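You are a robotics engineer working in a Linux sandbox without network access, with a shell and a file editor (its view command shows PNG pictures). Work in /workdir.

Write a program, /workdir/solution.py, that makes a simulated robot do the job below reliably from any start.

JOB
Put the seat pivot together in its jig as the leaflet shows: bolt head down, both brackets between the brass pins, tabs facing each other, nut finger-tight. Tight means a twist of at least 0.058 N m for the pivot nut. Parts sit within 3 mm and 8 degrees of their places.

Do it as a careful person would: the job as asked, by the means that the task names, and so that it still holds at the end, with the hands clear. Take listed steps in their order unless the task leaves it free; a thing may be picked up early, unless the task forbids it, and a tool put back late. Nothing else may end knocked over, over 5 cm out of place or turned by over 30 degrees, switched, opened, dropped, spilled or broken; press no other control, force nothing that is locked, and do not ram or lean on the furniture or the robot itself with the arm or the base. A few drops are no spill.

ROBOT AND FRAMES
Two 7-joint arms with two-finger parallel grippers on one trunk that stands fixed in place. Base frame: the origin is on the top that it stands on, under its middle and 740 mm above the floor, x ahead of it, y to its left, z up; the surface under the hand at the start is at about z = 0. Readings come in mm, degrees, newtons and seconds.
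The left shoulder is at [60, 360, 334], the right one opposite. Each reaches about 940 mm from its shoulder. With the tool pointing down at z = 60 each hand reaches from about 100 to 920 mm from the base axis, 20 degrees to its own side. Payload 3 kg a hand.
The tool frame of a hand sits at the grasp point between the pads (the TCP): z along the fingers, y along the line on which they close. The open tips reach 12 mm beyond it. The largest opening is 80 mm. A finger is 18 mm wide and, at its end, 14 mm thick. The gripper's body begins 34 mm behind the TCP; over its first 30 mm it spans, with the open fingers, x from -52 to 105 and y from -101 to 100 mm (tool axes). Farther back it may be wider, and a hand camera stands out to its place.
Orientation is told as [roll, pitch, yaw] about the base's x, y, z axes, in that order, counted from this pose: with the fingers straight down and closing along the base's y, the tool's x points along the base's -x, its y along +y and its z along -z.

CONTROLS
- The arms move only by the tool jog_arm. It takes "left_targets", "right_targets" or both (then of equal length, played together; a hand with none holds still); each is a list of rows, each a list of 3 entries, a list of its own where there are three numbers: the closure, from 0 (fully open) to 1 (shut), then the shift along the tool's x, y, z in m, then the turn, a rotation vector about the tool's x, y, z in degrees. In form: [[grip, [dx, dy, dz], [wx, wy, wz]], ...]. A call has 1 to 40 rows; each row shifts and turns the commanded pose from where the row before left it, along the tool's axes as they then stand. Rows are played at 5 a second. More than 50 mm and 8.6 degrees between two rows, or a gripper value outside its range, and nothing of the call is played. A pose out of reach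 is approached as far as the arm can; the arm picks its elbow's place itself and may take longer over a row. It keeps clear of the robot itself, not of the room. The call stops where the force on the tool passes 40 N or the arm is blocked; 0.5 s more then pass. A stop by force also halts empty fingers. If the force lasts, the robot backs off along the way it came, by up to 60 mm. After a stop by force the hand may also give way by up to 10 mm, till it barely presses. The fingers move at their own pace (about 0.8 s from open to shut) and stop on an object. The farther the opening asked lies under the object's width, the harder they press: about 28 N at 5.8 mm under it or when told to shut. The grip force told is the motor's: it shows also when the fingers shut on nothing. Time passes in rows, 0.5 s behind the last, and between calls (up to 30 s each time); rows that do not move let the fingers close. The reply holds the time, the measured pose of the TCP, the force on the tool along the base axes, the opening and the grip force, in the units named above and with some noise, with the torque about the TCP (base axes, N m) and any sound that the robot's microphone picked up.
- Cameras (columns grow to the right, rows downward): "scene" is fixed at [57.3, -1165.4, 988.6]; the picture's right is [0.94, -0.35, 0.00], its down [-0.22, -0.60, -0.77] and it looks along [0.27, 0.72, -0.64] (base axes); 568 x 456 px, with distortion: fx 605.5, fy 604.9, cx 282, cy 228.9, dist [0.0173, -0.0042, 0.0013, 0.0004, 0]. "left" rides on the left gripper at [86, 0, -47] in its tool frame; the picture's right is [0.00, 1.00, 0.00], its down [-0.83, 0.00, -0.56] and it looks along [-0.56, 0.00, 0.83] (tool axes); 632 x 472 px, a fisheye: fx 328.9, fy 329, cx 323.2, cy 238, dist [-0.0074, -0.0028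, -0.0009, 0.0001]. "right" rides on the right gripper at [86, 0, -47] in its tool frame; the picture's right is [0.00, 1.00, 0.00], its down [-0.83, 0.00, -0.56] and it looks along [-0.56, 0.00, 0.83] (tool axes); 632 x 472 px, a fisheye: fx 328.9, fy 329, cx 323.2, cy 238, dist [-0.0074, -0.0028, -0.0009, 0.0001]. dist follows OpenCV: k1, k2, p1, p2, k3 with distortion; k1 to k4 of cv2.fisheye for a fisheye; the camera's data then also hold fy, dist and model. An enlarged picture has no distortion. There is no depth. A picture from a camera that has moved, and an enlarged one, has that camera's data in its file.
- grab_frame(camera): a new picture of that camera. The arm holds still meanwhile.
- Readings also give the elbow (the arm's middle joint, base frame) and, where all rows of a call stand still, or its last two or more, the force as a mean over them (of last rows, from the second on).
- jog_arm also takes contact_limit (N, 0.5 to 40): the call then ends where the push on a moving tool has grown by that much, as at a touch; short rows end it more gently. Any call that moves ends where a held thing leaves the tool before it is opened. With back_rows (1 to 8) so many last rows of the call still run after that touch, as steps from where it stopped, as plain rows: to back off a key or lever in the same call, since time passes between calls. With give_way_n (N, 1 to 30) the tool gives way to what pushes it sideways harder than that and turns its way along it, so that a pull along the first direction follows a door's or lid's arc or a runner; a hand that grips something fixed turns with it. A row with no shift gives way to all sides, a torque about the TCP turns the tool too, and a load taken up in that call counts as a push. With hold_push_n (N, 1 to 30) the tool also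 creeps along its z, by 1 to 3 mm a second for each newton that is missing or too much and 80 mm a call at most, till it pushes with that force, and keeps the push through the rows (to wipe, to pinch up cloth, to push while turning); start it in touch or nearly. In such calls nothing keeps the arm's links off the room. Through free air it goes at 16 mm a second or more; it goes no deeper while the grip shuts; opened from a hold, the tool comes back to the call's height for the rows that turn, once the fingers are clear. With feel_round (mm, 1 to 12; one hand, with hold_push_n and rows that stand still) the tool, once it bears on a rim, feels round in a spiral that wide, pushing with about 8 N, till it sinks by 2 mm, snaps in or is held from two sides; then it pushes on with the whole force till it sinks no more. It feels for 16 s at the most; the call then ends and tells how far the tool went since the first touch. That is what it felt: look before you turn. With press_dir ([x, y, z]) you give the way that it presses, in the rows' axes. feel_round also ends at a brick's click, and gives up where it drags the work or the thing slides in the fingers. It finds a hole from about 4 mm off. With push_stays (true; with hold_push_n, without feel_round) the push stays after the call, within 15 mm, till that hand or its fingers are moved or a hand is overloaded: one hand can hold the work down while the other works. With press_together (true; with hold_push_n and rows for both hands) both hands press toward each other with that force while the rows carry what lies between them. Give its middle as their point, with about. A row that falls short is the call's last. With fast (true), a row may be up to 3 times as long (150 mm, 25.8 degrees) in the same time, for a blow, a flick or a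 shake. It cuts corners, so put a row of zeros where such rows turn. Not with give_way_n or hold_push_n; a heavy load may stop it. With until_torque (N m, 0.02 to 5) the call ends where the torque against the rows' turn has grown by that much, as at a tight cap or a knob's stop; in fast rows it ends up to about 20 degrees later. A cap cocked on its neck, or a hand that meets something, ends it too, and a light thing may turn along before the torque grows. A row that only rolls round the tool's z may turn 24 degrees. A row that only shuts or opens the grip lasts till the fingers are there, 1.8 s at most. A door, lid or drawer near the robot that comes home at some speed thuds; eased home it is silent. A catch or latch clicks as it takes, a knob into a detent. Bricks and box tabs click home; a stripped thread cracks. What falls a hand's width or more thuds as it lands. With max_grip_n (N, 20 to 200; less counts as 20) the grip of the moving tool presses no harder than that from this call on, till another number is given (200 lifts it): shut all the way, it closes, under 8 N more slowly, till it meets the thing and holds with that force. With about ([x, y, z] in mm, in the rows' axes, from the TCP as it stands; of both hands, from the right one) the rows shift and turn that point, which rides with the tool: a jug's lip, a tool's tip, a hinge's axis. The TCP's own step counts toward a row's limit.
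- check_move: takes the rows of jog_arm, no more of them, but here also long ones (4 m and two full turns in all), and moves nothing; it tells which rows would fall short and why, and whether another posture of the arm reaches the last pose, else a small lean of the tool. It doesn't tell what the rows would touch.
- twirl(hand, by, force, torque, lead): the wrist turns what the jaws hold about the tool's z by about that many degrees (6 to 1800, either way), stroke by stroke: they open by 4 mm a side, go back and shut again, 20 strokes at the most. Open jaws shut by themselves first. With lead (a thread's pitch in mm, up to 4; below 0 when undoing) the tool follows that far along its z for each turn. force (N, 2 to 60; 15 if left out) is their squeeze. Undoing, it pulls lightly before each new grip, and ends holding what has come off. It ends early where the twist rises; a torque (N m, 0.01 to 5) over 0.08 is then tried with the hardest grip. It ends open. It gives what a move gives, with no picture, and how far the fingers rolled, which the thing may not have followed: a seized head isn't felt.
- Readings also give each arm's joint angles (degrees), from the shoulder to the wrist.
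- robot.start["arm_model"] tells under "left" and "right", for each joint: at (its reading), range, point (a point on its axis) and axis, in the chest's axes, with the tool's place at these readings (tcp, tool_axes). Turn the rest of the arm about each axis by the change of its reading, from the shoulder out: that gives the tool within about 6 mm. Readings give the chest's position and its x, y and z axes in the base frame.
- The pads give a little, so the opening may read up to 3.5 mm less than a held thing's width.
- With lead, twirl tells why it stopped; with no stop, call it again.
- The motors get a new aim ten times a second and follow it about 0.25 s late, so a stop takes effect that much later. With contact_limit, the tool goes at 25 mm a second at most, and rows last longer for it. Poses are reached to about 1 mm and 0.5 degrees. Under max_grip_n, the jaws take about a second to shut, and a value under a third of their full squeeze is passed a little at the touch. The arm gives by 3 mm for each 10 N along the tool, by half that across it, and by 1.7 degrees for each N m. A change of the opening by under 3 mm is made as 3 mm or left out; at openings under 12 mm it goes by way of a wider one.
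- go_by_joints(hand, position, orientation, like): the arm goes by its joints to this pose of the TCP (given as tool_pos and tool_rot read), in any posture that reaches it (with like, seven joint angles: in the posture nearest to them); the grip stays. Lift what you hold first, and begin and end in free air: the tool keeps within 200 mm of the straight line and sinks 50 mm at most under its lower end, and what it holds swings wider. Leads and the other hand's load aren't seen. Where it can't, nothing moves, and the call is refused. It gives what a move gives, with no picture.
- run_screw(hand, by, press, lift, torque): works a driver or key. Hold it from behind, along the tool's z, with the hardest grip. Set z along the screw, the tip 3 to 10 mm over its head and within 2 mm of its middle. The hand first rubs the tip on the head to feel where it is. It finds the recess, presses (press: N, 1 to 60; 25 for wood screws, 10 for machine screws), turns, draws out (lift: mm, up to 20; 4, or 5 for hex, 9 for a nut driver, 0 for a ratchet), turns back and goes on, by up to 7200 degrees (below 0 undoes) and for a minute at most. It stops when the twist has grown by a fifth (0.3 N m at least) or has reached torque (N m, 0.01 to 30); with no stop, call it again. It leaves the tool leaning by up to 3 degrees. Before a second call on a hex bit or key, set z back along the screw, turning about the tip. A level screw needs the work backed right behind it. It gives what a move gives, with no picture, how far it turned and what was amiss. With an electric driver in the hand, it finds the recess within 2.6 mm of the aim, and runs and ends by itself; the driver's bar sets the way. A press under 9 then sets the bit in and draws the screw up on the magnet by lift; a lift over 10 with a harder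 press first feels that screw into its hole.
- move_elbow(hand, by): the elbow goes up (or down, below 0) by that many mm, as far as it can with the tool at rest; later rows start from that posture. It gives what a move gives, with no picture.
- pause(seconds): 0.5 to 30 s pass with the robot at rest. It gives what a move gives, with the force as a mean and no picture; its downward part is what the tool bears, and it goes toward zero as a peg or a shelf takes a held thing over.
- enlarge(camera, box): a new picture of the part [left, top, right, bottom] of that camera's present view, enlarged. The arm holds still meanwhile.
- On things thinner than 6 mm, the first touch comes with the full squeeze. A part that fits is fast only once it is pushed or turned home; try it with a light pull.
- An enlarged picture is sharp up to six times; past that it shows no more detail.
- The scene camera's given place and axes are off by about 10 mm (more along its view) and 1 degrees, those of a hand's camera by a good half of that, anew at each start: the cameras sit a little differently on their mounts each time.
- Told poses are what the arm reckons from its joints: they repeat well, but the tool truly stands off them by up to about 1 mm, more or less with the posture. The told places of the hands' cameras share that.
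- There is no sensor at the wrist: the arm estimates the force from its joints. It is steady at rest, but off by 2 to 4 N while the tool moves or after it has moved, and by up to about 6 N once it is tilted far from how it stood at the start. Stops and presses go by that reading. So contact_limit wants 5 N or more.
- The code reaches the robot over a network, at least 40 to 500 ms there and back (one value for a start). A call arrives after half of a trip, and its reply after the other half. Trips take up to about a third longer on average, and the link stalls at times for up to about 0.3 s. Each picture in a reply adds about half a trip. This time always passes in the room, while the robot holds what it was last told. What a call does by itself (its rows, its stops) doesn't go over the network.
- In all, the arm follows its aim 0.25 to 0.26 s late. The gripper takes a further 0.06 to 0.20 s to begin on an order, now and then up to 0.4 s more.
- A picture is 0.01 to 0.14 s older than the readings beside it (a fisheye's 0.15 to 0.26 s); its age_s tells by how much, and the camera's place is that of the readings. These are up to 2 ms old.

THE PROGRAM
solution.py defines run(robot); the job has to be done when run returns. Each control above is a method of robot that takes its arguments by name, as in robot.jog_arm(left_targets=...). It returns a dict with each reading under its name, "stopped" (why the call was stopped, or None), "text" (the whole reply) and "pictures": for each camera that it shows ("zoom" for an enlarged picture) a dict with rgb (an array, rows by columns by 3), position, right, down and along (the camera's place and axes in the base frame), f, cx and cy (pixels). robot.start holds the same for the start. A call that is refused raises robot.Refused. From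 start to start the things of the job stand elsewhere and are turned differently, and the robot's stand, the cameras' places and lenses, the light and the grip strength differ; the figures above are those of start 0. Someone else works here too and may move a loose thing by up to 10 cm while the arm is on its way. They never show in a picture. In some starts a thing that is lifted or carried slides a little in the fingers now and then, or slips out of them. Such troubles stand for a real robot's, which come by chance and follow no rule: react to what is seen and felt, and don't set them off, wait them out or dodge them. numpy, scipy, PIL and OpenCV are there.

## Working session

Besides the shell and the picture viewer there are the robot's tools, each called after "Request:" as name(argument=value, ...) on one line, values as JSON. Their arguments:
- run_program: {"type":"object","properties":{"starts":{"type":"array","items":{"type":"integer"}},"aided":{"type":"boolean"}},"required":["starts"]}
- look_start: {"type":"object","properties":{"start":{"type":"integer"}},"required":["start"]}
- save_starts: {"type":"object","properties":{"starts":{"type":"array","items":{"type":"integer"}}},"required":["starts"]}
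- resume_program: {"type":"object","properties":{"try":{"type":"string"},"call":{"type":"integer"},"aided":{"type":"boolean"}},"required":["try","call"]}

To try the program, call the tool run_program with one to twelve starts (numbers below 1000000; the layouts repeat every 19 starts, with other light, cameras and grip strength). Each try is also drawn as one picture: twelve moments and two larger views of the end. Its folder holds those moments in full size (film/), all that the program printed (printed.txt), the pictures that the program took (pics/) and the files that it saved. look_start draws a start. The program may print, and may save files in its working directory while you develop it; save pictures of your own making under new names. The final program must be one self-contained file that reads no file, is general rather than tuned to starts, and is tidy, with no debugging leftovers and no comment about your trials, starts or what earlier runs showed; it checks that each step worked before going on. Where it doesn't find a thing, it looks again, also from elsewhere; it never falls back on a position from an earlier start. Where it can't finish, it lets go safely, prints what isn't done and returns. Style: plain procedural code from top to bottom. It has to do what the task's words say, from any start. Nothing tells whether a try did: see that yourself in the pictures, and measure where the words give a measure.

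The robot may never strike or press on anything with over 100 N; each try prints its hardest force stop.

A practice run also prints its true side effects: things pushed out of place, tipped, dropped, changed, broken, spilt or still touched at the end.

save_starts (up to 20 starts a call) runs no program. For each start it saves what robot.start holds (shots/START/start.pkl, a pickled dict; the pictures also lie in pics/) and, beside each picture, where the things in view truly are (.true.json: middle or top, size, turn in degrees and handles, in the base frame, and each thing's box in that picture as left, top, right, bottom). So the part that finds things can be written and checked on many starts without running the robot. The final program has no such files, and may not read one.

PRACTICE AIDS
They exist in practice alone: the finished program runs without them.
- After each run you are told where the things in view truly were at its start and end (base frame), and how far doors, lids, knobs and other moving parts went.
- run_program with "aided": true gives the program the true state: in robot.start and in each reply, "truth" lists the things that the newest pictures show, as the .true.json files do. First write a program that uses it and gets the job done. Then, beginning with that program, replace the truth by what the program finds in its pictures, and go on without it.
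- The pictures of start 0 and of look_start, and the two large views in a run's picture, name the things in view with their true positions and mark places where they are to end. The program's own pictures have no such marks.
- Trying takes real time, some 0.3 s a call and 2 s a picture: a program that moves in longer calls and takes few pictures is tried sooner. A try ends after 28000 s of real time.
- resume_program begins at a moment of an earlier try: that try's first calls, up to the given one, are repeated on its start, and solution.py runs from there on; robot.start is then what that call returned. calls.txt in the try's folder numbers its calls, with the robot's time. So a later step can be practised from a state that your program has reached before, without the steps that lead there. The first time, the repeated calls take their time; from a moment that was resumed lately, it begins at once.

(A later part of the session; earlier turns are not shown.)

```bash
cd /workdir; python3 -c "
import json,pickle
for i in range(12,19):
    T={}
    for c in ['scene','left','right']:
        for t in json.load(open(f'shots/{i}/pics/000_{c}.true.json'))['things']:
            T[(t['name'],tuple(t['centre']))]=t
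    d=pickle.load(open(f'shots/{i}/start.pkl','rb'))
    print('--',i,d['left_tool_pos'],d['right_tool_pos'],d['pictures']['scene']['position'])
    for k in sorted(T):
        t=T[k]; print('   ',t['name'],t['centre'],t['size'],t['yaw'],t['tilt'])
"
cat > solution.py <<'E'
import numpy as np
from PIL import Image
def run(robot):
    print(robot.start.keys())
    r = robot.grab_frame(camera="scene")
    print(r["text"])
    x0,y0,x1,y1 = 245,0,490,180
    r = robot.enlarge(camera="scene", box=[x0,y0,x1,y1])
    print(r["text"], {k:(v.shape if k=='rgb' else v) for k,v in r["pictures"]["zoom"].items()})
    for (a,b) in [(245,20),(360,5),(250,95),(365,85)]:
        r = robot.enlarge(camera="scene", box=[a,b,a+125,b+90])
    r = robot.enlarge(camera="scene", box=[275,165,395,265])
    r = robot.enlarge(camera="scene", box=[395,165,545,265])
    r = robot.enlarge(camera="scene", box=[120,190,270,295])
    print(r.get("truth"))
E
```

```text
-- 12 [618.0, 322.2, 340.6] [519.7, -183.1, 365.3] [ -57.8   70.7 1081. ]
    leaflet [611.0, -97.0, 133.0] [420.0, 193.0, 265.0] -81.0 0
    leather pivot washer [279.0, 198.0, 18.0] [24.0, 24.0, 4.0] -59.0 0
    leather pivot washer [307.0, 151.0, 18.0] [24.0, 24.0, 4.0] -59.0 0
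    lower hinge bracket [233.0, -251.0, 36.0] [87.0, 96.0, 32.0] -68.0 0
    pivot bolt [318.0, 221.0, 58.0] [15.0, 13.0, 100.0] -59.0 0
    pivot nut [279.0, -66.0, 5.0] [17.0, 17.0, 9.0] 146.0 0
    pivot spacer [286.0, -145.0, 6.0] [18.0, 18.0, 11.0] -38.0 0
    pivot spacer [419.0, -271.0, 6.0] [18.0, 18.0, 11.0] 57.0 0
    pivot tube [212.0, -147.0, 24.0] [22.0, 22.0, 48.0] 133.0 0
    upper hinge bracket [282.0, -371.0, 31.0] [87.0, 96.0, 32.0] -68.0 0
-- 13 [513.5, 430.8, 319.6] [650.3, -129.3, 349.9] [ -29.3   13.7 1139. ]
    hardware board [345.0, 156.0, 15.0] [220.0, 110.0, 30.0] -94.0 0
    leaflet [570.0, -182.0, 133.0] [420.0, 193.0, 265.0] -87.0 0
    leather pivot washer [320.0, 177.0, 18.0] [24.0, 24.0, 4.0] -94.0 0
    leather pivot washer [324.0, 232.0, 18.0] [24.0, 24.0, 4.0] -94.0 0
    lower hinge bracket [309.0, -346.0, 36.0] [87.0, 96.0, 32.0] -64.0 0
    pivot bolt [370.0, 229.0, 58.0] [15.0, 13.0, 100.0] -94.0 0
    pivot nut [285.0, -35.0, 5.0] [17.0, 17.0, 9.0] 11.0 0
    pivot spacer [307.0, -186.0, 6.0] [18.0, 18.0, 11.0] -61.0 0
    pivot spacer [435.0, 66.0, 6.0] [18.0, 18.0, 11.0] 148.0 0
    pivot tube [198.0, 19.0, 24.0] [22.0, 22.0, 48.0] -60.0 0
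    upper hinge bracket [393.0, -510.0, 7.0] [87.0, 96.0, 32.0] 34.0 22
-- 14 [525.0, 307.5, 391.5] [606.8, -231.6, 385.5] [  -42.6 -1032.4   390. ]
    leaflet [595.0, -174.0, 133.0] [420.0, 193.0, 265.0] -92.0 0
    leather pivot washer [294.0, 90.0, 18.0] [24.0, 24.0, 4.0] -90.0 0
    leather pivot washer [294.0, 145.0, 18.0] [24.0, 24.0, 4.0] -90.0 0
    lower hinge bracket [402.0, -374.0, 36.0] [87.0, 96.0, 32.0] -90.0 0
    pivot bolt [340.0, 145.0, 58.0] [15.0, 13.0, 100.0] -90.0 0
    pivot nut [344.0, 15.0, 13.0] [17.0, 17.0, 9.0] -90.0 0
    pivot spacer [209.0, -17.0, 6.0] [18.0, 18.0, 11.0] 94.0 0
    pivot spacer [437.0, -69.0, 6.0] [18.0, 18.0, 11.0] 105.0 0
    pivot tube [370.0, -90.0, 24.0] [22.0, 22.0, 48.0] 171.0 0
    upper hinge bracket [434.0, -548.0, 4.0] [87.0, 96.0, 32.0] -47.0 17
-- 15 [411.9, 388.0, 365.0] [553.5, 0.6, 379.5] [-151.7  312.4 1018.1]
    leaflet [524.0, -85.0, 133.0] [420.0, 193.0, 265.0] -89.0 0
    leather pivot washer [212.0, 116.0, 18.0] [24.0, 24.0, 4.0] -122.0 0
    leather pivot washer [242.0, 163.0, 18.0] [24.0, 24.0, 4.0] -122.0 0
    lower hinge bracket [372.0, -399.0, 36.0] [87.0, 96.0, 32.0] -76.0 0
    pivot bolt [280.0, 138.0, 58.0] [15.0, 13.0, 100.0] -122.0 0
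    pivot nut [214.0, 26.0, 13.0] [17.0, 17.0, 9.0] -122.0 0
    pivot spacer [181.0, -322.0, 6.0] [18.0, 18.0, 11.0] -70.0 0
    pivot spacer [234.0, -112.0, 6.0] [18.0, 18.0, 11.0] 153.0 0
    pivot tube [251.0, 239.0, 24.0] [22.0, 22.0, 48.0] 134.0 0
    upper hinge bracket [386.0, -583.0, 5.0] [87.0, 96.0, 32.0] -121.0 18
-- 16 [505.5, 450.1, 351.3] [482.4, -48.5, 386.3] [-145.1   14.5 1130. ]
    hardware board [370.0, 120.0, 15.0] [220.0, 110.0, 30.0] -90.0 0
    leaflet [610.0, -34.0, 133.0] [420.0, 193.0, 265.0] -93.0 0
    leather pivot washer [344.0, 140.0, 18.0] [24.0, 24.0, 4.0] -90.0 0
    leather pivot washer [344.0, 195.0, 18.0] [24.0, 24.0, 4.0] -90.0 0
    lower hinge bracket [314.0, -353.0, 36.0] [87.0, 96.0, 32.0] -61.0 0
    pivot bolt [390.0, 195.0, 58.0] [15.0, 13.0, 100.0] -90.0 0
    pivot nut [281.0, -23.0, 5.0] [17.0, 17.0, 9.0] -34.0 0
    pivot spacer [411.0, 258.0, 6.0] [18.0, 18.0, 11.0] 179.0 0
    pivot spacer [450.0, -29.0, 6.0] [18.0, 18.0, 11.0] 23.0 0
    pivot tube [251.0, 259.0, 24.0] [22.0, 22.0, 48.0] -132.0 0
    upper hinge bracket [429.0, -491.0, 7.0] [87.0, 96.0, 32.0] -68.0 12
-- 17 [489.5, 311.8, 381.5] [649.6, -194.6, 306.4] [-44.6 266.8 961.6]
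    leaflet [627.0, -206.0, 133.0] [420.0, 193.0, 265.0] -92.0 0
    leather pivot washer [277.0, 171.0, 18.0] [24.0, 24.0, 4.0] -78.0 0
    leather pivot washer [289.0, 117.0, 18.0] [24.0, 24.0, 4.0] -78.0 0
    lower hinge bracket [371.0, -406.0, 36.0] [87.0, 96.0, 32.0] -63.0 0
    pivot bolt [322.0, 180.0, 58.0] [15.0, 13.0, 100.0] -78.0 0
    pivot nut [283.0, -186.0, 5.0] [17.0, 17.0, 9.0] 19.0 0
    pivot spacer [449.0, -14.0, 6.0] [18.0, 18.0, 11.0] 49.0 0
    pivot spacer [546.0, 86.0, 6.0] [18.0, 18.0, 11.0] 115.0 0
    pivot tube [426.0, 89.0, 24.0] [22.0, 22.0, 48.0] -47.0 0
    upper hinge bracket [430.0, -521.0, 31.0] [87.0, 96.0, 32.0] -63.0 0
-- 18 [462.3, 315.6, 291.7] [584.5, -78.0, 327.0] [ 132.  -963.7  405.5]
    hardware board [347.0, 122.0, 15.0] [220.0, 110.0, 30.0] -89.0 0
    leaflet [591.0, -249.0, 133.0] [420.0, 193.0, 265.0] -82.0 0
    leather pivot washer [320.0, 197.0, 18.0] [24.0, 24.0, 4.0] -89.0 0
    leather pivot washer [321.0, 142.0, 18.0] [24.0, 24.0, 4.0] -89.0 0
    lower hinge bracket [247.0, -334.0, 36.0] [87.0, 96.0, 32.0] -56.0 0
    pivot bolt [366.0, 197.0, 58.0] [15.0, 13.0, 100.0] -89.0 0
    pivot nut [333.0, -34.0, 5.0] [17.0, 17.0, 9.0] 39.0 0
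    pivot spacer [358.0, -97.0, 16.0] [18.0, 18.0, 11.0] 7.0 0
    pivot spacer [430.0, -23.0, 6.0] [18.0, 18.0, 11.0] 120.0 0
    pivot tube [211.0, 172.0, 24.0] [22.0, 22.0, 48.0] -73.0 0
    upper hinge bracket [288.0, -451.0, 23.0] [87.0, 96.0, 32.0] 53.0 36
```

Request:
run_program(starts=[1], aided=true)

```text
start 1: the program ran to its end; ended at 1 s after 9 calls; force stops 0; side effects: none; picture: runs/002_start1/film.png
truly, at the start (base frame, mm): pivot bolt middle [345.0, 169.0, 58.0], turned -116.0 degrees; lower hinge bracket middle [246.0, -337.0, 36.0], turned -107.0 degrees; leather pivot washer middle [303.0, 189.0, 18.0], turned -116.0 degrees; pivot spacer middle [241.0, 311.0, 6.0], turned 7.0 degrees; pivot tube middle [144.0, -134.0, 24.0], turned -67.0 degrees; pivot spacer middle [186.0, -79.0, 6.0], turned -89.0 degrees; leather pivot washer middle [280.0, 140.0, 18.0], turned -116.0 degrees; upper hinge bracket middle [189.0, -561.0, 4.0], turned 49.0 degrees; pivot nut middle [187.0, -136.0, 5.0], turned 7.0 degrees; leaflet middle [487.0, -266.0, 133.0], turned -92.0 degrees; hardware board middle [294.0, 110.0, 15.0], turned -116.0 degrees
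truly, at the end (base frame, mm): pivot bolt middle [345.0, 169.0, 58.0], turned -116.0 degrees; lower hinge bracket middle [246.0, -337.0, 36.0], turned -107.0 degrees; leather pivot washer middle [303.0, 189.0, 18.0], turned -116.0 degrees; pivot spacer middle [241.0, 311.0, 6.0], turned 7.0 degrees; pivot tube middle [144.0, -134.0, 24.0], turned -67.0 degrees; pivot spacer middle [186.0, -79.0, 6.0], turned -89.0 degrees; leather pivot washer middle [280.0, 140.0, 18.0], turned -116.0 degrees; upper hinge bracket middle [189.0, -561.0, 4.0], turned 49.0 degrees; pivot nut middle [187.0, -136.0, 5.0], turned 7.0 degrees; leaflet middle [487.0, -266.0, 133.0], turned -92.0 degrees; hardware board middle [294.0, 110.0, 15.0], turned -116.0 degrees
dict_keys(['stopped', 'text', 'clock', 'left_tool_pos', 'left_tool_rot', 'left_wrist_force', 'left_wrist_torque', 'left_finger_gap', 'left_finger_force', 'left_joint angles', 'left_elbow', 'right_tool_pos', 'right_tool_rot', 'right_wrist_force', 'right_wrist_torque', 'right_finger_gap', 'right_finger_force', 'right_joint angles', 'right_elbow', 'chest position', 'chest axes', 'truth', 'pictures', 'arm_model'])
taken
2.32 times; it has an f, cx and cy of its own {'position': array([ -95.4,   34.7, 1082.3]), 'right': array([-0.2262, -0.9741,  0.    ]), 'down': array([-0.9146,  0.2124, -0.3441]), 'along': array([ 0.3352, -0.0778, -0.9389]), 'f': 1406.0, 'cx': 85.9, 'cy': 532.1, 'age_s': 0.099, 'rgb': (453, 568, 3)}
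[{'name': 'pivot bolt', 'centre': [345.0, 169.0, 58.0], 'size': [15.0, 13.0, 100.0], 'yaw': -116.0, 'tilt': 0, 'foot_top_z': [8.0, 108.0]}, {'name': 'lower hinge bracket', 'centre': [246.0, -337.0, 36.0], 'size': [87.0, 96.0, 32.0], 'yaw': -107.0, 'tilt': 0, 'foot_top_z': [20.0, 52.0]}, {'name': 'leather pivot washer', 'centre': [303.0, 189.0, 18.0], 'size': [24.0, 24.0, 4.0], 'yaw': -116.0, 'tilt': 0, 'foot_top_z': [16.0, 21.0]}, {'name': 'pivot spacer', 'centre': [241.0, 311.0, 6.0], 'size': [18.0, 18.0, 11.0], 'yaw': 7.0, 'tilt': 0, 'foot_top_z': [0.0, 11.0]}, {'name': 'pivot tube', 'centre': [144.0, -134.0, 24.0], 'size': [22.0, 22.0, 48.0], 'yaw': -67.0, 'tilt': 0, 'foot_top_z': [0.0, 48.0]}, {'name': 'pivot spacer', 'centre': [186.0, -79.0, 6.0], 'size': [18.0, 18.0, 11.0], 'yaw': -89.0, 'tilt': 0, 'foot_top_z': [0.0, 11.0]}, {'name': 'leather pivot washer', 'centre': [280.0, 140.0, 18.0], 'size': [24.0, 24.0, 4.0], 'yaw': -116.0, 'tilt': 0, 'foot_top_z': [16.0, 21.0]}, {'name': 'upper hinge bracket', 'centre': [189.0, -561.0, 4.0], 'size': [87.0, 96.0, 32.0], 'yaw': 49.0, 'tilt': 17, 'foot_top_z': [-29.0, 37.0]}, {'name': 'pivot nut', 'centre': [187.0, -136.0, 5.0], 'size': [17.0, 17.0, 9.0], 'yaw': 7.0, 'tilt': 0, 'foot_top_z': [0.0, 9.0]}, {'name': 'leaflet', 'centre': [487.0, -266.0, 133.0], 'size': [420.0, 193.0, 265.0], 'yaw': -92.0, 'tilt': 0, 'foot_top_z': [0.0, 265.0]}, {'name': 'hardware board', 'centre': [294.0, 110.0, 15.0], 'size': [220.0, 110.0, 30.0], 'yaw': -116.0, 'tilt': 0, 'foot_top_z': [0.0, 30.0]}]
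```

```bash
cd /workdir; ls runs/002_start1 runs/002_start1/pics; cat runs/002_start1/calls.txt; python3 -c "
from PIL import Image
import glob
fs=sorted(glob.glob('runs/002_start1/pics/*zoom*.png'))
print(fs)
W=Image.new('RGB',(568*2,456*2))
for j,f in enumerate(fs[1:5]): W.paste(Image.open(f),((j%2)*568,(j//2)*456))
W=W.resize((1704,1368),Image.LANCZOS); W.save('v/leaf.png')
W=Image.new('RGB',(568*3,456))
for j,f in enumerate(fs[5:8]): W.paste(Image.open(f),(j*568,0))
W.save('v/things.png')
"
```

```text
runs/002_start1:
calls.txt
film
film.png
pics
printed.txt
solution.py

runs/002_start1/pics:
000_left.json
000_left.png
000_right.json
000_right.png
000_scene.json
000_scene.png
001_scene.json
001_scene.png
002_zoom.json
002_zoom.png
003_zoom.json
003_zoom.png
004_zoom.json
004_zoom.png
005_zoom.json
005_zoom.png
006_zoom.json
006_zoom.png
007_zoom.json
007_zoom.png
008_zoom.json
008_zoom.png
009_zoom.json
009_zoom.png
1 0.1 s grab_frame
2 0.2 s enlarge
3 0.2 s enlarge
4 0.3 s enlarge
5 0.4 s enlarge
6 0.5 s enlarge
7 0.6 s enlarge
8 0.7 s enlarge
9 0.8 s enlarge
['runs/002_start1/pics/002_zoom.png', 'runs/002_start1/pics/003_zoom.png', 'runs/002_start1/pics/004_zoom.png', 'runs/002_start1/pics/005_zoom.png', 'runs/002_start1/pics/006_zoom.png', 'runs/002_start1/pics/007_zoom.png', 'runs/002_start1/pics/008_zoom.png', 'runs/002_start1/pics/009_zoom.png']
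```

View /workdir/v/leaf.png

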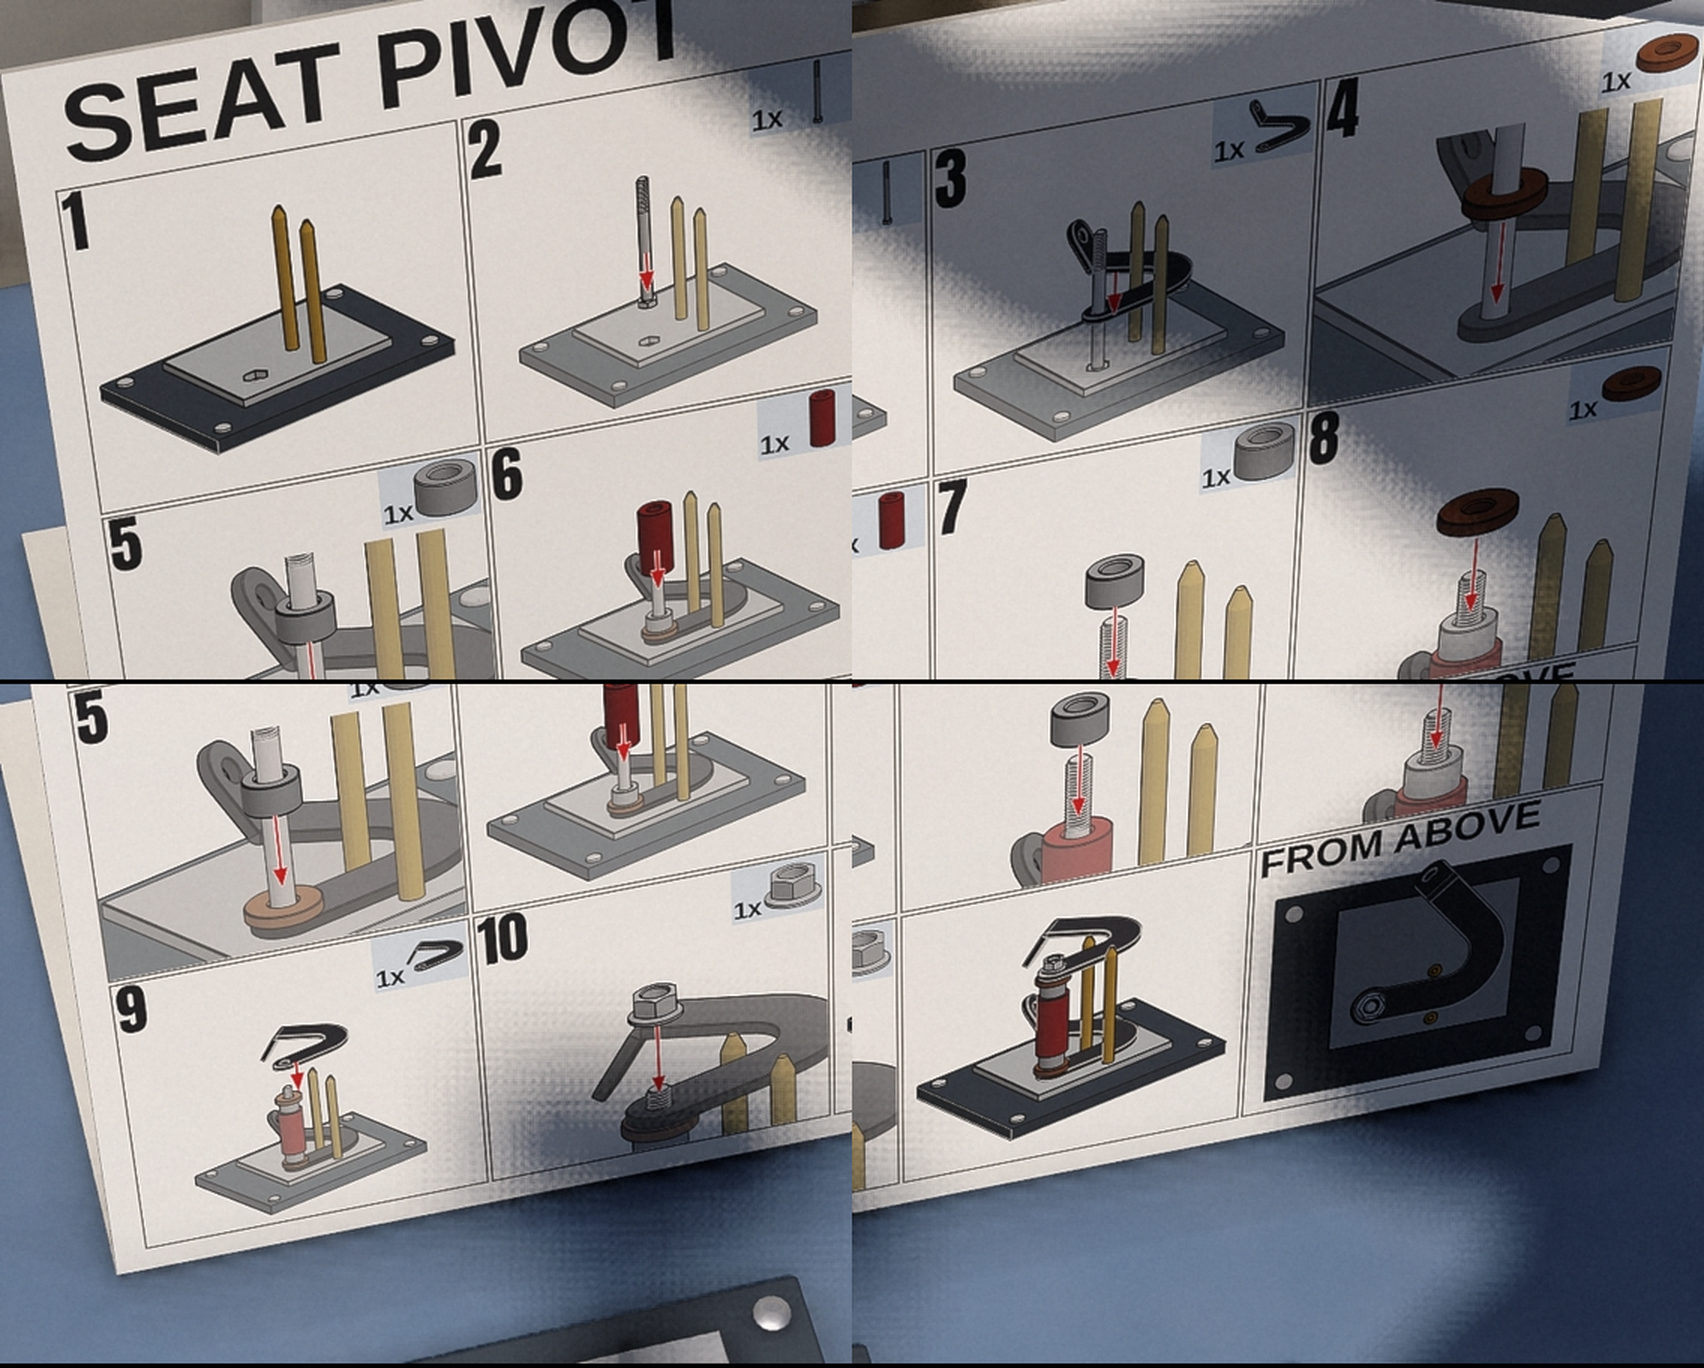

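View /workdir/v/things.png

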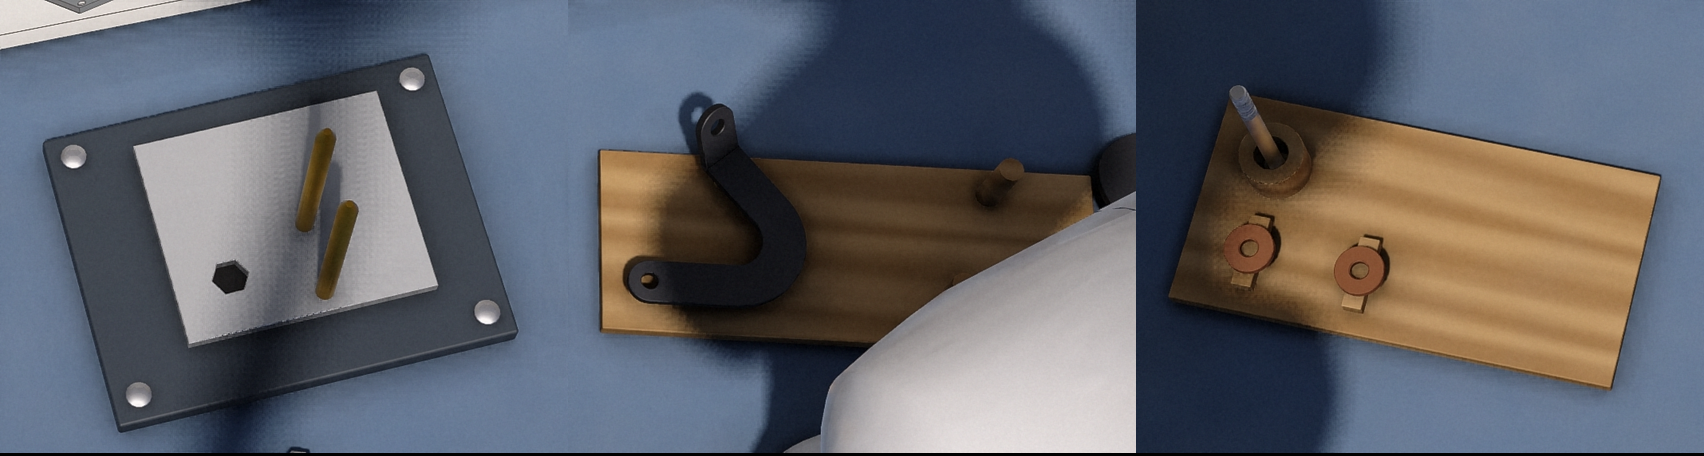

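```bash
cd /workdir
mkdir -p dev; cat > dev/base.py <<'E'
import numpy as np, pickle, os, time
from scipy.spatial.transform import Rotation as Rot
R0=np.diag([-1.,1,-1])
def rpy(r,p,y): return Rot.from_euler('xyz',[r,p,y],degrees=True).as_matrix()@R0
class Arm:
    def __init__(s,robot): s.r=robot; s.last=robot.start; s.grip={'left':0,'right':0}; s.n=0
    def pose(s,h): return np.array(s.last[h+'_tool_pos']),rpy(*s.last[h+'_tool_rot'])
    def call(s,name,**k):
        r=getattr(s.r,name)(**k)
        if 'left_tool_pos' in r: s.last=r
        return r
    def rows(s,h,p,R,step=45,astep=8):
        p0,Ra=s.pose(h); rv=Rot.from_matrix(Ra.T@R).as_rotvec(degrees=True)
        n=int(max(1,np.ceil(np.linalg.norm(p-p0)/step),np.ceil(np.linalg.norm(rv)/astep)))
        rows=[];Rc=Ra
        for i in range(n):
            rows.append([s.grip[h],(Rc.T@(p-p0)/n/1000).tolist(),(rv/n).tolist()])
            Rc=Rc@Rot.from_rotvec(rv/n,degrees=True).as_matrix()
        return rows
    def move(s,h,p,R,step=45,**k):
        p=np.array(p,float); rows=s.rows(h,p,R,step)
        for i in range(0,len(rows),40): r=s.call('jog_arm',**{h+'_targets':rows[i:i+40]},**k)
        q,Q=s.pose(h)
        print('move',h,p.round(1),'err',(q-p).round(1),Rot.from_matrix(Q@R.T).as_rotvec(degrees=True).round(1),r['stopped'],r[h+'_joint angles'],list(r.get('pictures',{})),r['clock'])
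        return r
    def snap(s,cam,box=None,tag=''):
        r=s.r.grab_frame(camera=cam) if box is None else s.r.enlarge(camera=cam,box=[float(b) for b in box])
        pic=r['pictures'][cam if box is None else 'zoom']
        d=dict(pic=pic,cam=cam,box=box,tag=tag,truth=r.get('truth'),read={k:v for k,v in s.last.items() if k not in('pictures','text')})
        pickle.dump(d,open('s%03d.pkl'%s.n,'wb')); s.n+=1
        return pic
E
cat dev/base.py > solution.py; cat >> solution.py <<'E'
def run(robot):
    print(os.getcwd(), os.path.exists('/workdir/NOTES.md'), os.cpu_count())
    a=Arm(robot)
    t=time.time()
    r=a.move('left',[350,500,350],rpy(0,0,0)); print(r['text'], time.time()-t)
    r=a.move('right',[300,-150,300],rpy(0,0,0))
    r=a.move('right',[300,-150,300],rpy(0,0,0))
    t=time.time()
    p=a.snap('right'); print({k:v for k,v in p.items() if k!='rgb'},time.time()-t)
    for box in ([216,138,416,288],[20,20,220,170],[100,300,300,450],[250,350,356,429]):
        p=a.snap('right',box); print(box,{k:(v if k!='rgb' else v.shape) for k,v in p.items()},time.time()-t)
    r=robot.check_move(right_targets=[[0,[0,0.9,0],[0,0,0]]]); print(r)
    r=robot.check_move(right_targets=[[0,[0,0.1,0],[0,0,0]]]); print(r)
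    # left camera looks at the right gripper
    a.move('right',[300,-50,250],rpy(0,0,0))
    a.move('left',[300,260,330],rpy(0,0,-90))
    a.move('left',[300,220,300],rpy(0,-55,-90))
    a.snap('left'); a.snap('left',[166,88,466,313])
    a.move('right',[300,-50,250],rpy(0,0,90))
    a.snap('left'); a.snap('left',[166,88,466,313])
    a.move('right',[300,-50,250],rpy(0,0,-90))
    a.snap('left'); a.snap('left',[166,88,466,313])
E
```

```text
(no output)
```

Request:
run_program(starts=[1], aided=true)

```text
start 1: the program ran to its end; ended at 20 s after 21 calls; force stops 0; side effects: none; picture: runs/003_start1/film.png
truly, at the start (base frame, mm): pivot bolt middle [345.0, 169.0, 58.0], turned -116.0 degrees; lower hinge bracket middle [246.0, -337.0, 36.0], turned -107.0 degrees; leather pivot washer middle [303.0, 189.0, 18.0], turned -116.0 degrees; pivot spacer middle [241.0, 311.0, 6.0], turned 7.0 degrees; pivot tube middle [144.0, -134.0, 24.0], turned -67.0 degrees; pivot spacer middle [186.0, -79.0, 6.0], turned -89.0 degrees; leather pivot washer middle [280.0, 140.0, 18.0], turned -116.0 degrees; upper hinge bracket middle [189.0, -561.0, 4.0], turned 49.0 degrees; pivot nut middle [187.0, -136.0, 5.0], turned 7.0 degrees; leaflet middle [487.0, -266.0, 133.0], turned -92.0 degrees; hardware board middle [294.0, 110.0, 15.0], turned -116.0 degrees
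truly, at the end (base frame, mm): pivot bolt middle [345.0, 169.0, 58.0], turned -116.0 degrees; lower hinge bracket middle [246.0, -337.0, 36.0], turned -107.0 degrees; leather pivot washer middle [303.0, 189.0, 18.0], turned -116.0 degrees; pivot spacer middle [241.0, 311.0, 6.0], turned 7.0 degrees; pivot tube middle [144.0, -134.0, 24.0], turned -67.0 degrees; pivot spacer middle [186.0, -79.0, 6.0], turned -89.0 degrees; leather pivot washer middle [280.0, 140.0, 18.0], turned -116.0 degrees; upper hinge bracket middle [189.0, -561.0, 4.0], turned 49.0 degrees; pivot nut middle [187.0, -136.0, 5.0], turned 7.0 degrees; hardware board middle [294.0, 110.0, 15.0], turned -116.0 degrees; leaflet middle [487.0, -266.0, 133.0], turned -92.0 degrees; bracket rest middle [216.0, -400.0, 21.0], turned -107.0 degrees
0, 42.0], 'yaw': -107.0, 'tilt': 0, 'foot_top_z': [0.0, 42.0]}], 'pictures': {}}
{'stopped': None, 'text': 'every row is in reach', 'every row is in reach': '', 'truth': [{'name': 'pivot bolt', 'centre': [345.0, 169.0, 58.0], 'size': [15.0, 13.0, 100.0], 'yaw': -116.0, 'tilt': 0, 'foot_top_z': [8.0, 108.0]}, {'name': 'lower hinge bracket', 'centre': [246.0, -337.0, 36.0], 'size': [87.0, 96.0, 32.0], 'yaw': -107.0, 'tilt': 0, 'foot_top_z': [20.0, 52.0]}, {'name': 'leather pivot washer', 'centre': [303.0, 189.0, 18.0], 'size': [24.0, 24.0, 4.0], 'yaw': -116.0, 'tilt': 0, 'foot_top_z': [16.0, 21.0]}, {'name': 'pivot spacer', 'centre': [241.0, 311.0, 6.0], 'size': [18.0, 18.0, 11.0], 'yaw': 7.0, 'tilt': 0, 'foot_top_z': [0.0, 11.0]}, {'name': 'pivot tube', 'centre': [144.0, -134.0, 24.0], 'size': [22.0, 22.0, 48.0], 'yaw': -67.0, 'tilt': 0, 'foot_top_z': [0.0, 48.0]}, {'name': 'pivot spacer', 'centre': [186.0, -79.0, 6.0], 'size': [18.0, 18.0, 11.0], 'yaw': -89.0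, 'tilt': 0, 'foot_top_z': [0.0, 11.0]}, {'name': 'leather pivot washer', 'centre': [280.0, 140.0, 18.0], 'size': [24.0, 24.0, 4.0], 'yaw': -116.0, 'tilt': 0, 'foot_top_z': [16.0, 21.0]}, {'name': 'upper hinge bracket', 'centre': [189.0, -561.0, 4.0], 'size': [87.0, 96.0, 32.0], 'yaw': 49.0, 'tilt': 17, 'foot_top_z': [-29.0, 37.0]}, {'name': 'pivot nut', 'centre': [187.0, -136.0, 5.0], 'size': [17.0, 17.0, 9.0], 'yaw': 7.0, 'tilt': 0, 'foot_top_z': [0.0, 9.0]}, {'name': 'leaflet', 'centre': [487.0, -266.0, 133.0], 'size': [420.0, 193.0, 265.0], 'yaw': -92.0, 'tilt': 0, 'foot_top_z': [0.0, 265.0]}, {'name': 'hardware board', 'centre': [294.0, 110.0, 15.0], 'size': [220.0, 110.0, 30.0], 'yaw': -116.0, 'tilt': 0, 'foot_top_z': [0.0, 30.0]}, {'name': 'bracket rest', 'centre': [216.0, -400.0, 21.0], 'size': [245.0, 95.0, 42.0], 'yaw': -107.0, 'tilt': 0, 'foot_top_z': [0.0, 42.0]}], 'pictures': {}}
move right [300. -50. 250.] err [-0.2  0.3  0. ] [-0.2  0.1 -0.1] None [25.6, -22.7, 27.4, 153.0, 13.6, 48.4, 42.0] [] 6.6
move left [300. 260. 330.] err [-0.3  0.1  0.4] [ 0.1  0.3 -0.1] None [31.2, -56.9, -7.7, 164.3, -6.7, 72.8, -61.1] [] 9.5
move left [300. 220. 300.] err [0.9 0.4 0. ] [-0.1 -0.6  0.1] None [-34.3, -60.0, 28.1, 173.9, 72.2, 98.2, -128.4] [] 11.6
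move right [300. -50. 250.] err [-0.1 -0.6  0. ] [-0.1  0.1  0.2] None [40.1, -20.9, 12.5, 153.4, 6.0, 47.3, -42.4] [] 14.7
move right [300. -50. 250.] err [-0.5 -0.4 -0.2] [ 0.1 -0.1 -0. ] None [75.9, -22.4, -24.3, 153.4, -12.2, 47.6, -208.4] [] 20.1
```

```bash
cd /workdir; ls runs/003_start1; cut -c1-520 runs/003_start1/printed.txt | head -40; cat > dev/sheet.py <<'E'
import sys,pickle,glob,numpy as np
from PIL import Image,ImageDraw
def sheet(ims,out,cols=3,labels=None,scale=1):
    w=max(i.shape[1] for i in ims);h=max(i.shape[0] for i in ims)
    W=Image.new('RGB',(w*cols,h*((len(ims)+cols-1)//cols)))
    for j,im in enumerate(ims):
        W.paste(Image.fromarray(np.ascontiguousarray(im)),((j%cols)*w,(j//cols)*h))
        if labels: ImageDraw.Draw(W).text(((j%cols)*w+3,(j//cols)*h+3),str(labels[j]),fill=(255,255,0))
    if scale!=1: W=W.resize((int(W.width*scale),int(W.height*scale)),Image.LANCZOS)
    W.save(out)
if __name__=='__main__':
    d=sys.argv[1]; ids=[int(x) for x in sys.argv[3:]]
    sheet([pickle.load(open(f'{d}/s{i:03d}.pkl','rb'))['pic']['rgb'] for i in ids],sys.argv[2],labels=ids,cols=3 if len(ids)!=4 else 2)
E
python3 dev/sheet.py runs/003_start1 v/a.png 0 1 2 3 4;  python3 dev/sheet.py runs/003_start1 v/b.png 5 7 9 6 8 10
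```

```text
calls.txt
film
film.png
pics
printed.txt
s000.pkl
s001.pkl
s002.pkl
s003.pkl
s004.pkl
s005.pkl
s006.pkl
s007.pkl
s008.pkl
s009.pkl
s010.pkl
solution.py
/workdir/runs/003_start1 True 2
move left [350. 500. 350.] err [ 0.4  0.6 -0.5] [-0.1 -0.1 -0. ] None [-8.0, -44.1, -15.7, 154.0, -11.4, 69.3, -15.4] [] 2.3
clock: 2.3
left_tool_pos: [350.4, 500.6, 349.5]
left_tool_rot: [-0.1, -0.1, 0.0]
left_wrist_force: [0.2, -0.3, -1.5]
left_wrist_torque: [0.09, 0.08, -0.18]
left_finger_gap: 80.1
left_finger_force: 0.0
left_joint angles: [-8.0, -44.1, -15.7, 154.0, -11.4, 69.3, -15.4]
left_elbow: [-104.9, 358.9, 616.1]
right_tool_pos: [519.7, -196.9, 375.2]
right_tool_rot: [0.0, 0.0, 0.0]
right_wrist_force: [-0.2, -0.5, 0.7]
right_wrist_torque: [-0.07, 0.01, -0.18]
right_finger_gap: 80.1
right_finger_force: 0.0
right_joint angles: [13.4, -12.1, 5.7, 125.6, 1.3, 66.5, 18.5]
right_elbow: [72.0, -349.0, 660.0]
left joints allow a turn about the tool's z of: [240.0, -200.0]
chest position: [-0.2, -0.1, 333.9]
chest axes: [[1.0, 0.0001, 0.0], [-0.0001, 1.0, 0.0], [0.0, 0.0, 1.0]] 1.35567307472229
move right [ 300. -150.  300.] err [-0.2 -0.6 -0.3] [-0.1 -0.2 -0.1] None [24.8, -42.3, 16.2, 160.5, 12.2, 61.0, 31.1] [] 4.1
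move right [ 300. -150.  300.] err [0.4 0.4 0.9] [0. 0. 0.] None [24.8, -42.0, 16.1, 160.1, 12.2, 61.3, 31.0] [] 4.8
{'position': array([ 214.4, -149.4,  349.2]), 'right': array([ 3.e-04,  1.e+00, -5.e-04]), 'down': array([ 0.8273, -0.    ,  0.5619]), 'along': array([ 5.619e-01, -6.000e-04, -8.273e-01]), 'f': 328.9, 'cx': 323.2, 'cy': 238.0, 'fy': 329.0, 'dist': array([-0.0074, -0.0028, -0.0009,  0.0001]), 'model': 'fisheye', 'age_s': 0.253} 0.769294261932373
[216, 138, 416, 288] {'position': array([ 214.4, -149.4,  349.2]), 'right': array([ 3.e-04,  1.e+00, -4.e-04]), 'down': array([ 0.8272, -0.    ,  0.5619]), 'along': array([ 5.619e-01, -5.000e-04, -8.272e-01]), 'f': 972.9, 'cx': 340.2, 'cy': 397.3, 'age_s': 0.233, 'rgb': (632, 632, 3)} 1.4002397060394287
[20, 20, 220, 170] {'position': array([ 214.4, -149.4,  349.2]), 'right': array([ 3.e-04,  1.e+00, -4.e-04]), 'down': array([ 8.272e-01, -1.000e-04,  5.620e-01]), 'along': array([ 5.620e-01, -5.000e-04, -8.272e-01]), 'f': 327.9, 'cx': 703.1, 'cy': 703.1, 'age_s': 0.244, 'rgb': (632, 632, 3)} 1.9427430629730225
[100, 300, 300, 450] {'position': array([ 214.4, -149.4,  349.2]), 'right': array([ 3.e-04,  1.e+00, -4.e-04]), 'down': array([ 8.272e-01, -1.000e-04,  5.620e-01]), 'along': array([ 5.620e-01, -5.000e-04, -8.272e-01]), 'f': 678.8, 'cx': 680.3, 'cy': -72.2, 'age_s': 0.234, 'rgb': (632, 632, 3)} 2.627857208251953
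[250, 350, 356, 429] {'position': array([ 214.4, -149.4,  349.2]), 'right': array([ 3.e-04,  1.e+00, -3.e-04]), 'down': array([ 8.272e-01, -1.000e-04,  5.620e-01]), 'along': array([ 5.620e-01, -4.000e-04, -8.272e-01]), 'f': 1702.3, 'cx': 438.7, 'cy': -558.4, 'age_s': 0.234, 'rgb': (632, 632, 3)} 3.1672284603118896
{'stopped': None, 'text': 'right hand would fall short: row 1 (row 1: the arm would meet the other arm; short by 441.0 mm and 0.0 degrees; no clear posture reaches the last pose from here)', 'right hand would fall short': 'row 1 (row 1: the arm would meet the other arm; short by 441.0 mm and 0.0 degrees; no clear posture reaches the last pose from here)', 'truth': [{'name': 'pivot bolt', 'centre': [345.0, 169.0, 58.0], 'size': [15.0, 13.0, 100.0], 'yaw': -116.0, 'tilt': 0, 'foot_top_z': [8.0, 108.0]}, {'name': 'low
{'stopped': None, 'text': 'every row is in reach', 'every row is in reach': '', 'truth': [{'name': 'pivot bolt', 'centre': [345.0, 169.0, 58.0], 'size': [15.0, 13.0, 100.0], 'yaw': -116.0, 'tilt': 0, 'foot_top_z': [8.0, 108.0]}, {'name': 'lower hinge bracket', 'centre': [246.0, -337.0, 36.0], 'size': [87.0, 96.0, 32.0], 'yaw': -107.0, 'tilt': 0, 'foot_top_z': [20.0, 52.0]}, {'name': 'leather pivot washer', 'centre': [303.0, 189.0, 18.0], 'size': [24.0, 24.0, 4.0], 'yaw': -116.0, 'tilt': 0, 'foot_top_z': [16.0, 21.0
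move right [300. -50. 250.] err [-0.2  0.3  0. ] [-0.2  0.1 -0.1] None [25.6, -22.7, 27.4, 153.0, 13.6, 48.4, 42.0] [] 6.6
move left [300. 260. 330.] err [-0.3  0.1  0.4] [ 0.1  0.3 -0.1] None [31.2, -56.9, -7.7, 164.3, -6.7, 72.8, -61.1] [] 9.5
move left [300. 220. 300.] err [0.9 0.4 0. ] [-0.1 -0.6  0.1] None [-34.3, -60.0, 28.1, 173.9, 72.2, 98.2, -128.4] [] 11.6
move right [300. -50. 250.] err [-0.1 -0.6  0. ] [-0.1  0.1  0.2] None [40.1, -20.9, 12.5, 153.4, 6.0, 47.3, -42.4] [] 14.7
move right [300. -50. 250.] err [-0.5 -0.4 -0.2] [ 0.1 -0.1 -0. ] None [75.9, -22.4, -24.3, 153.4, -12.2, 47.6, -208.4] [] 20.1
```

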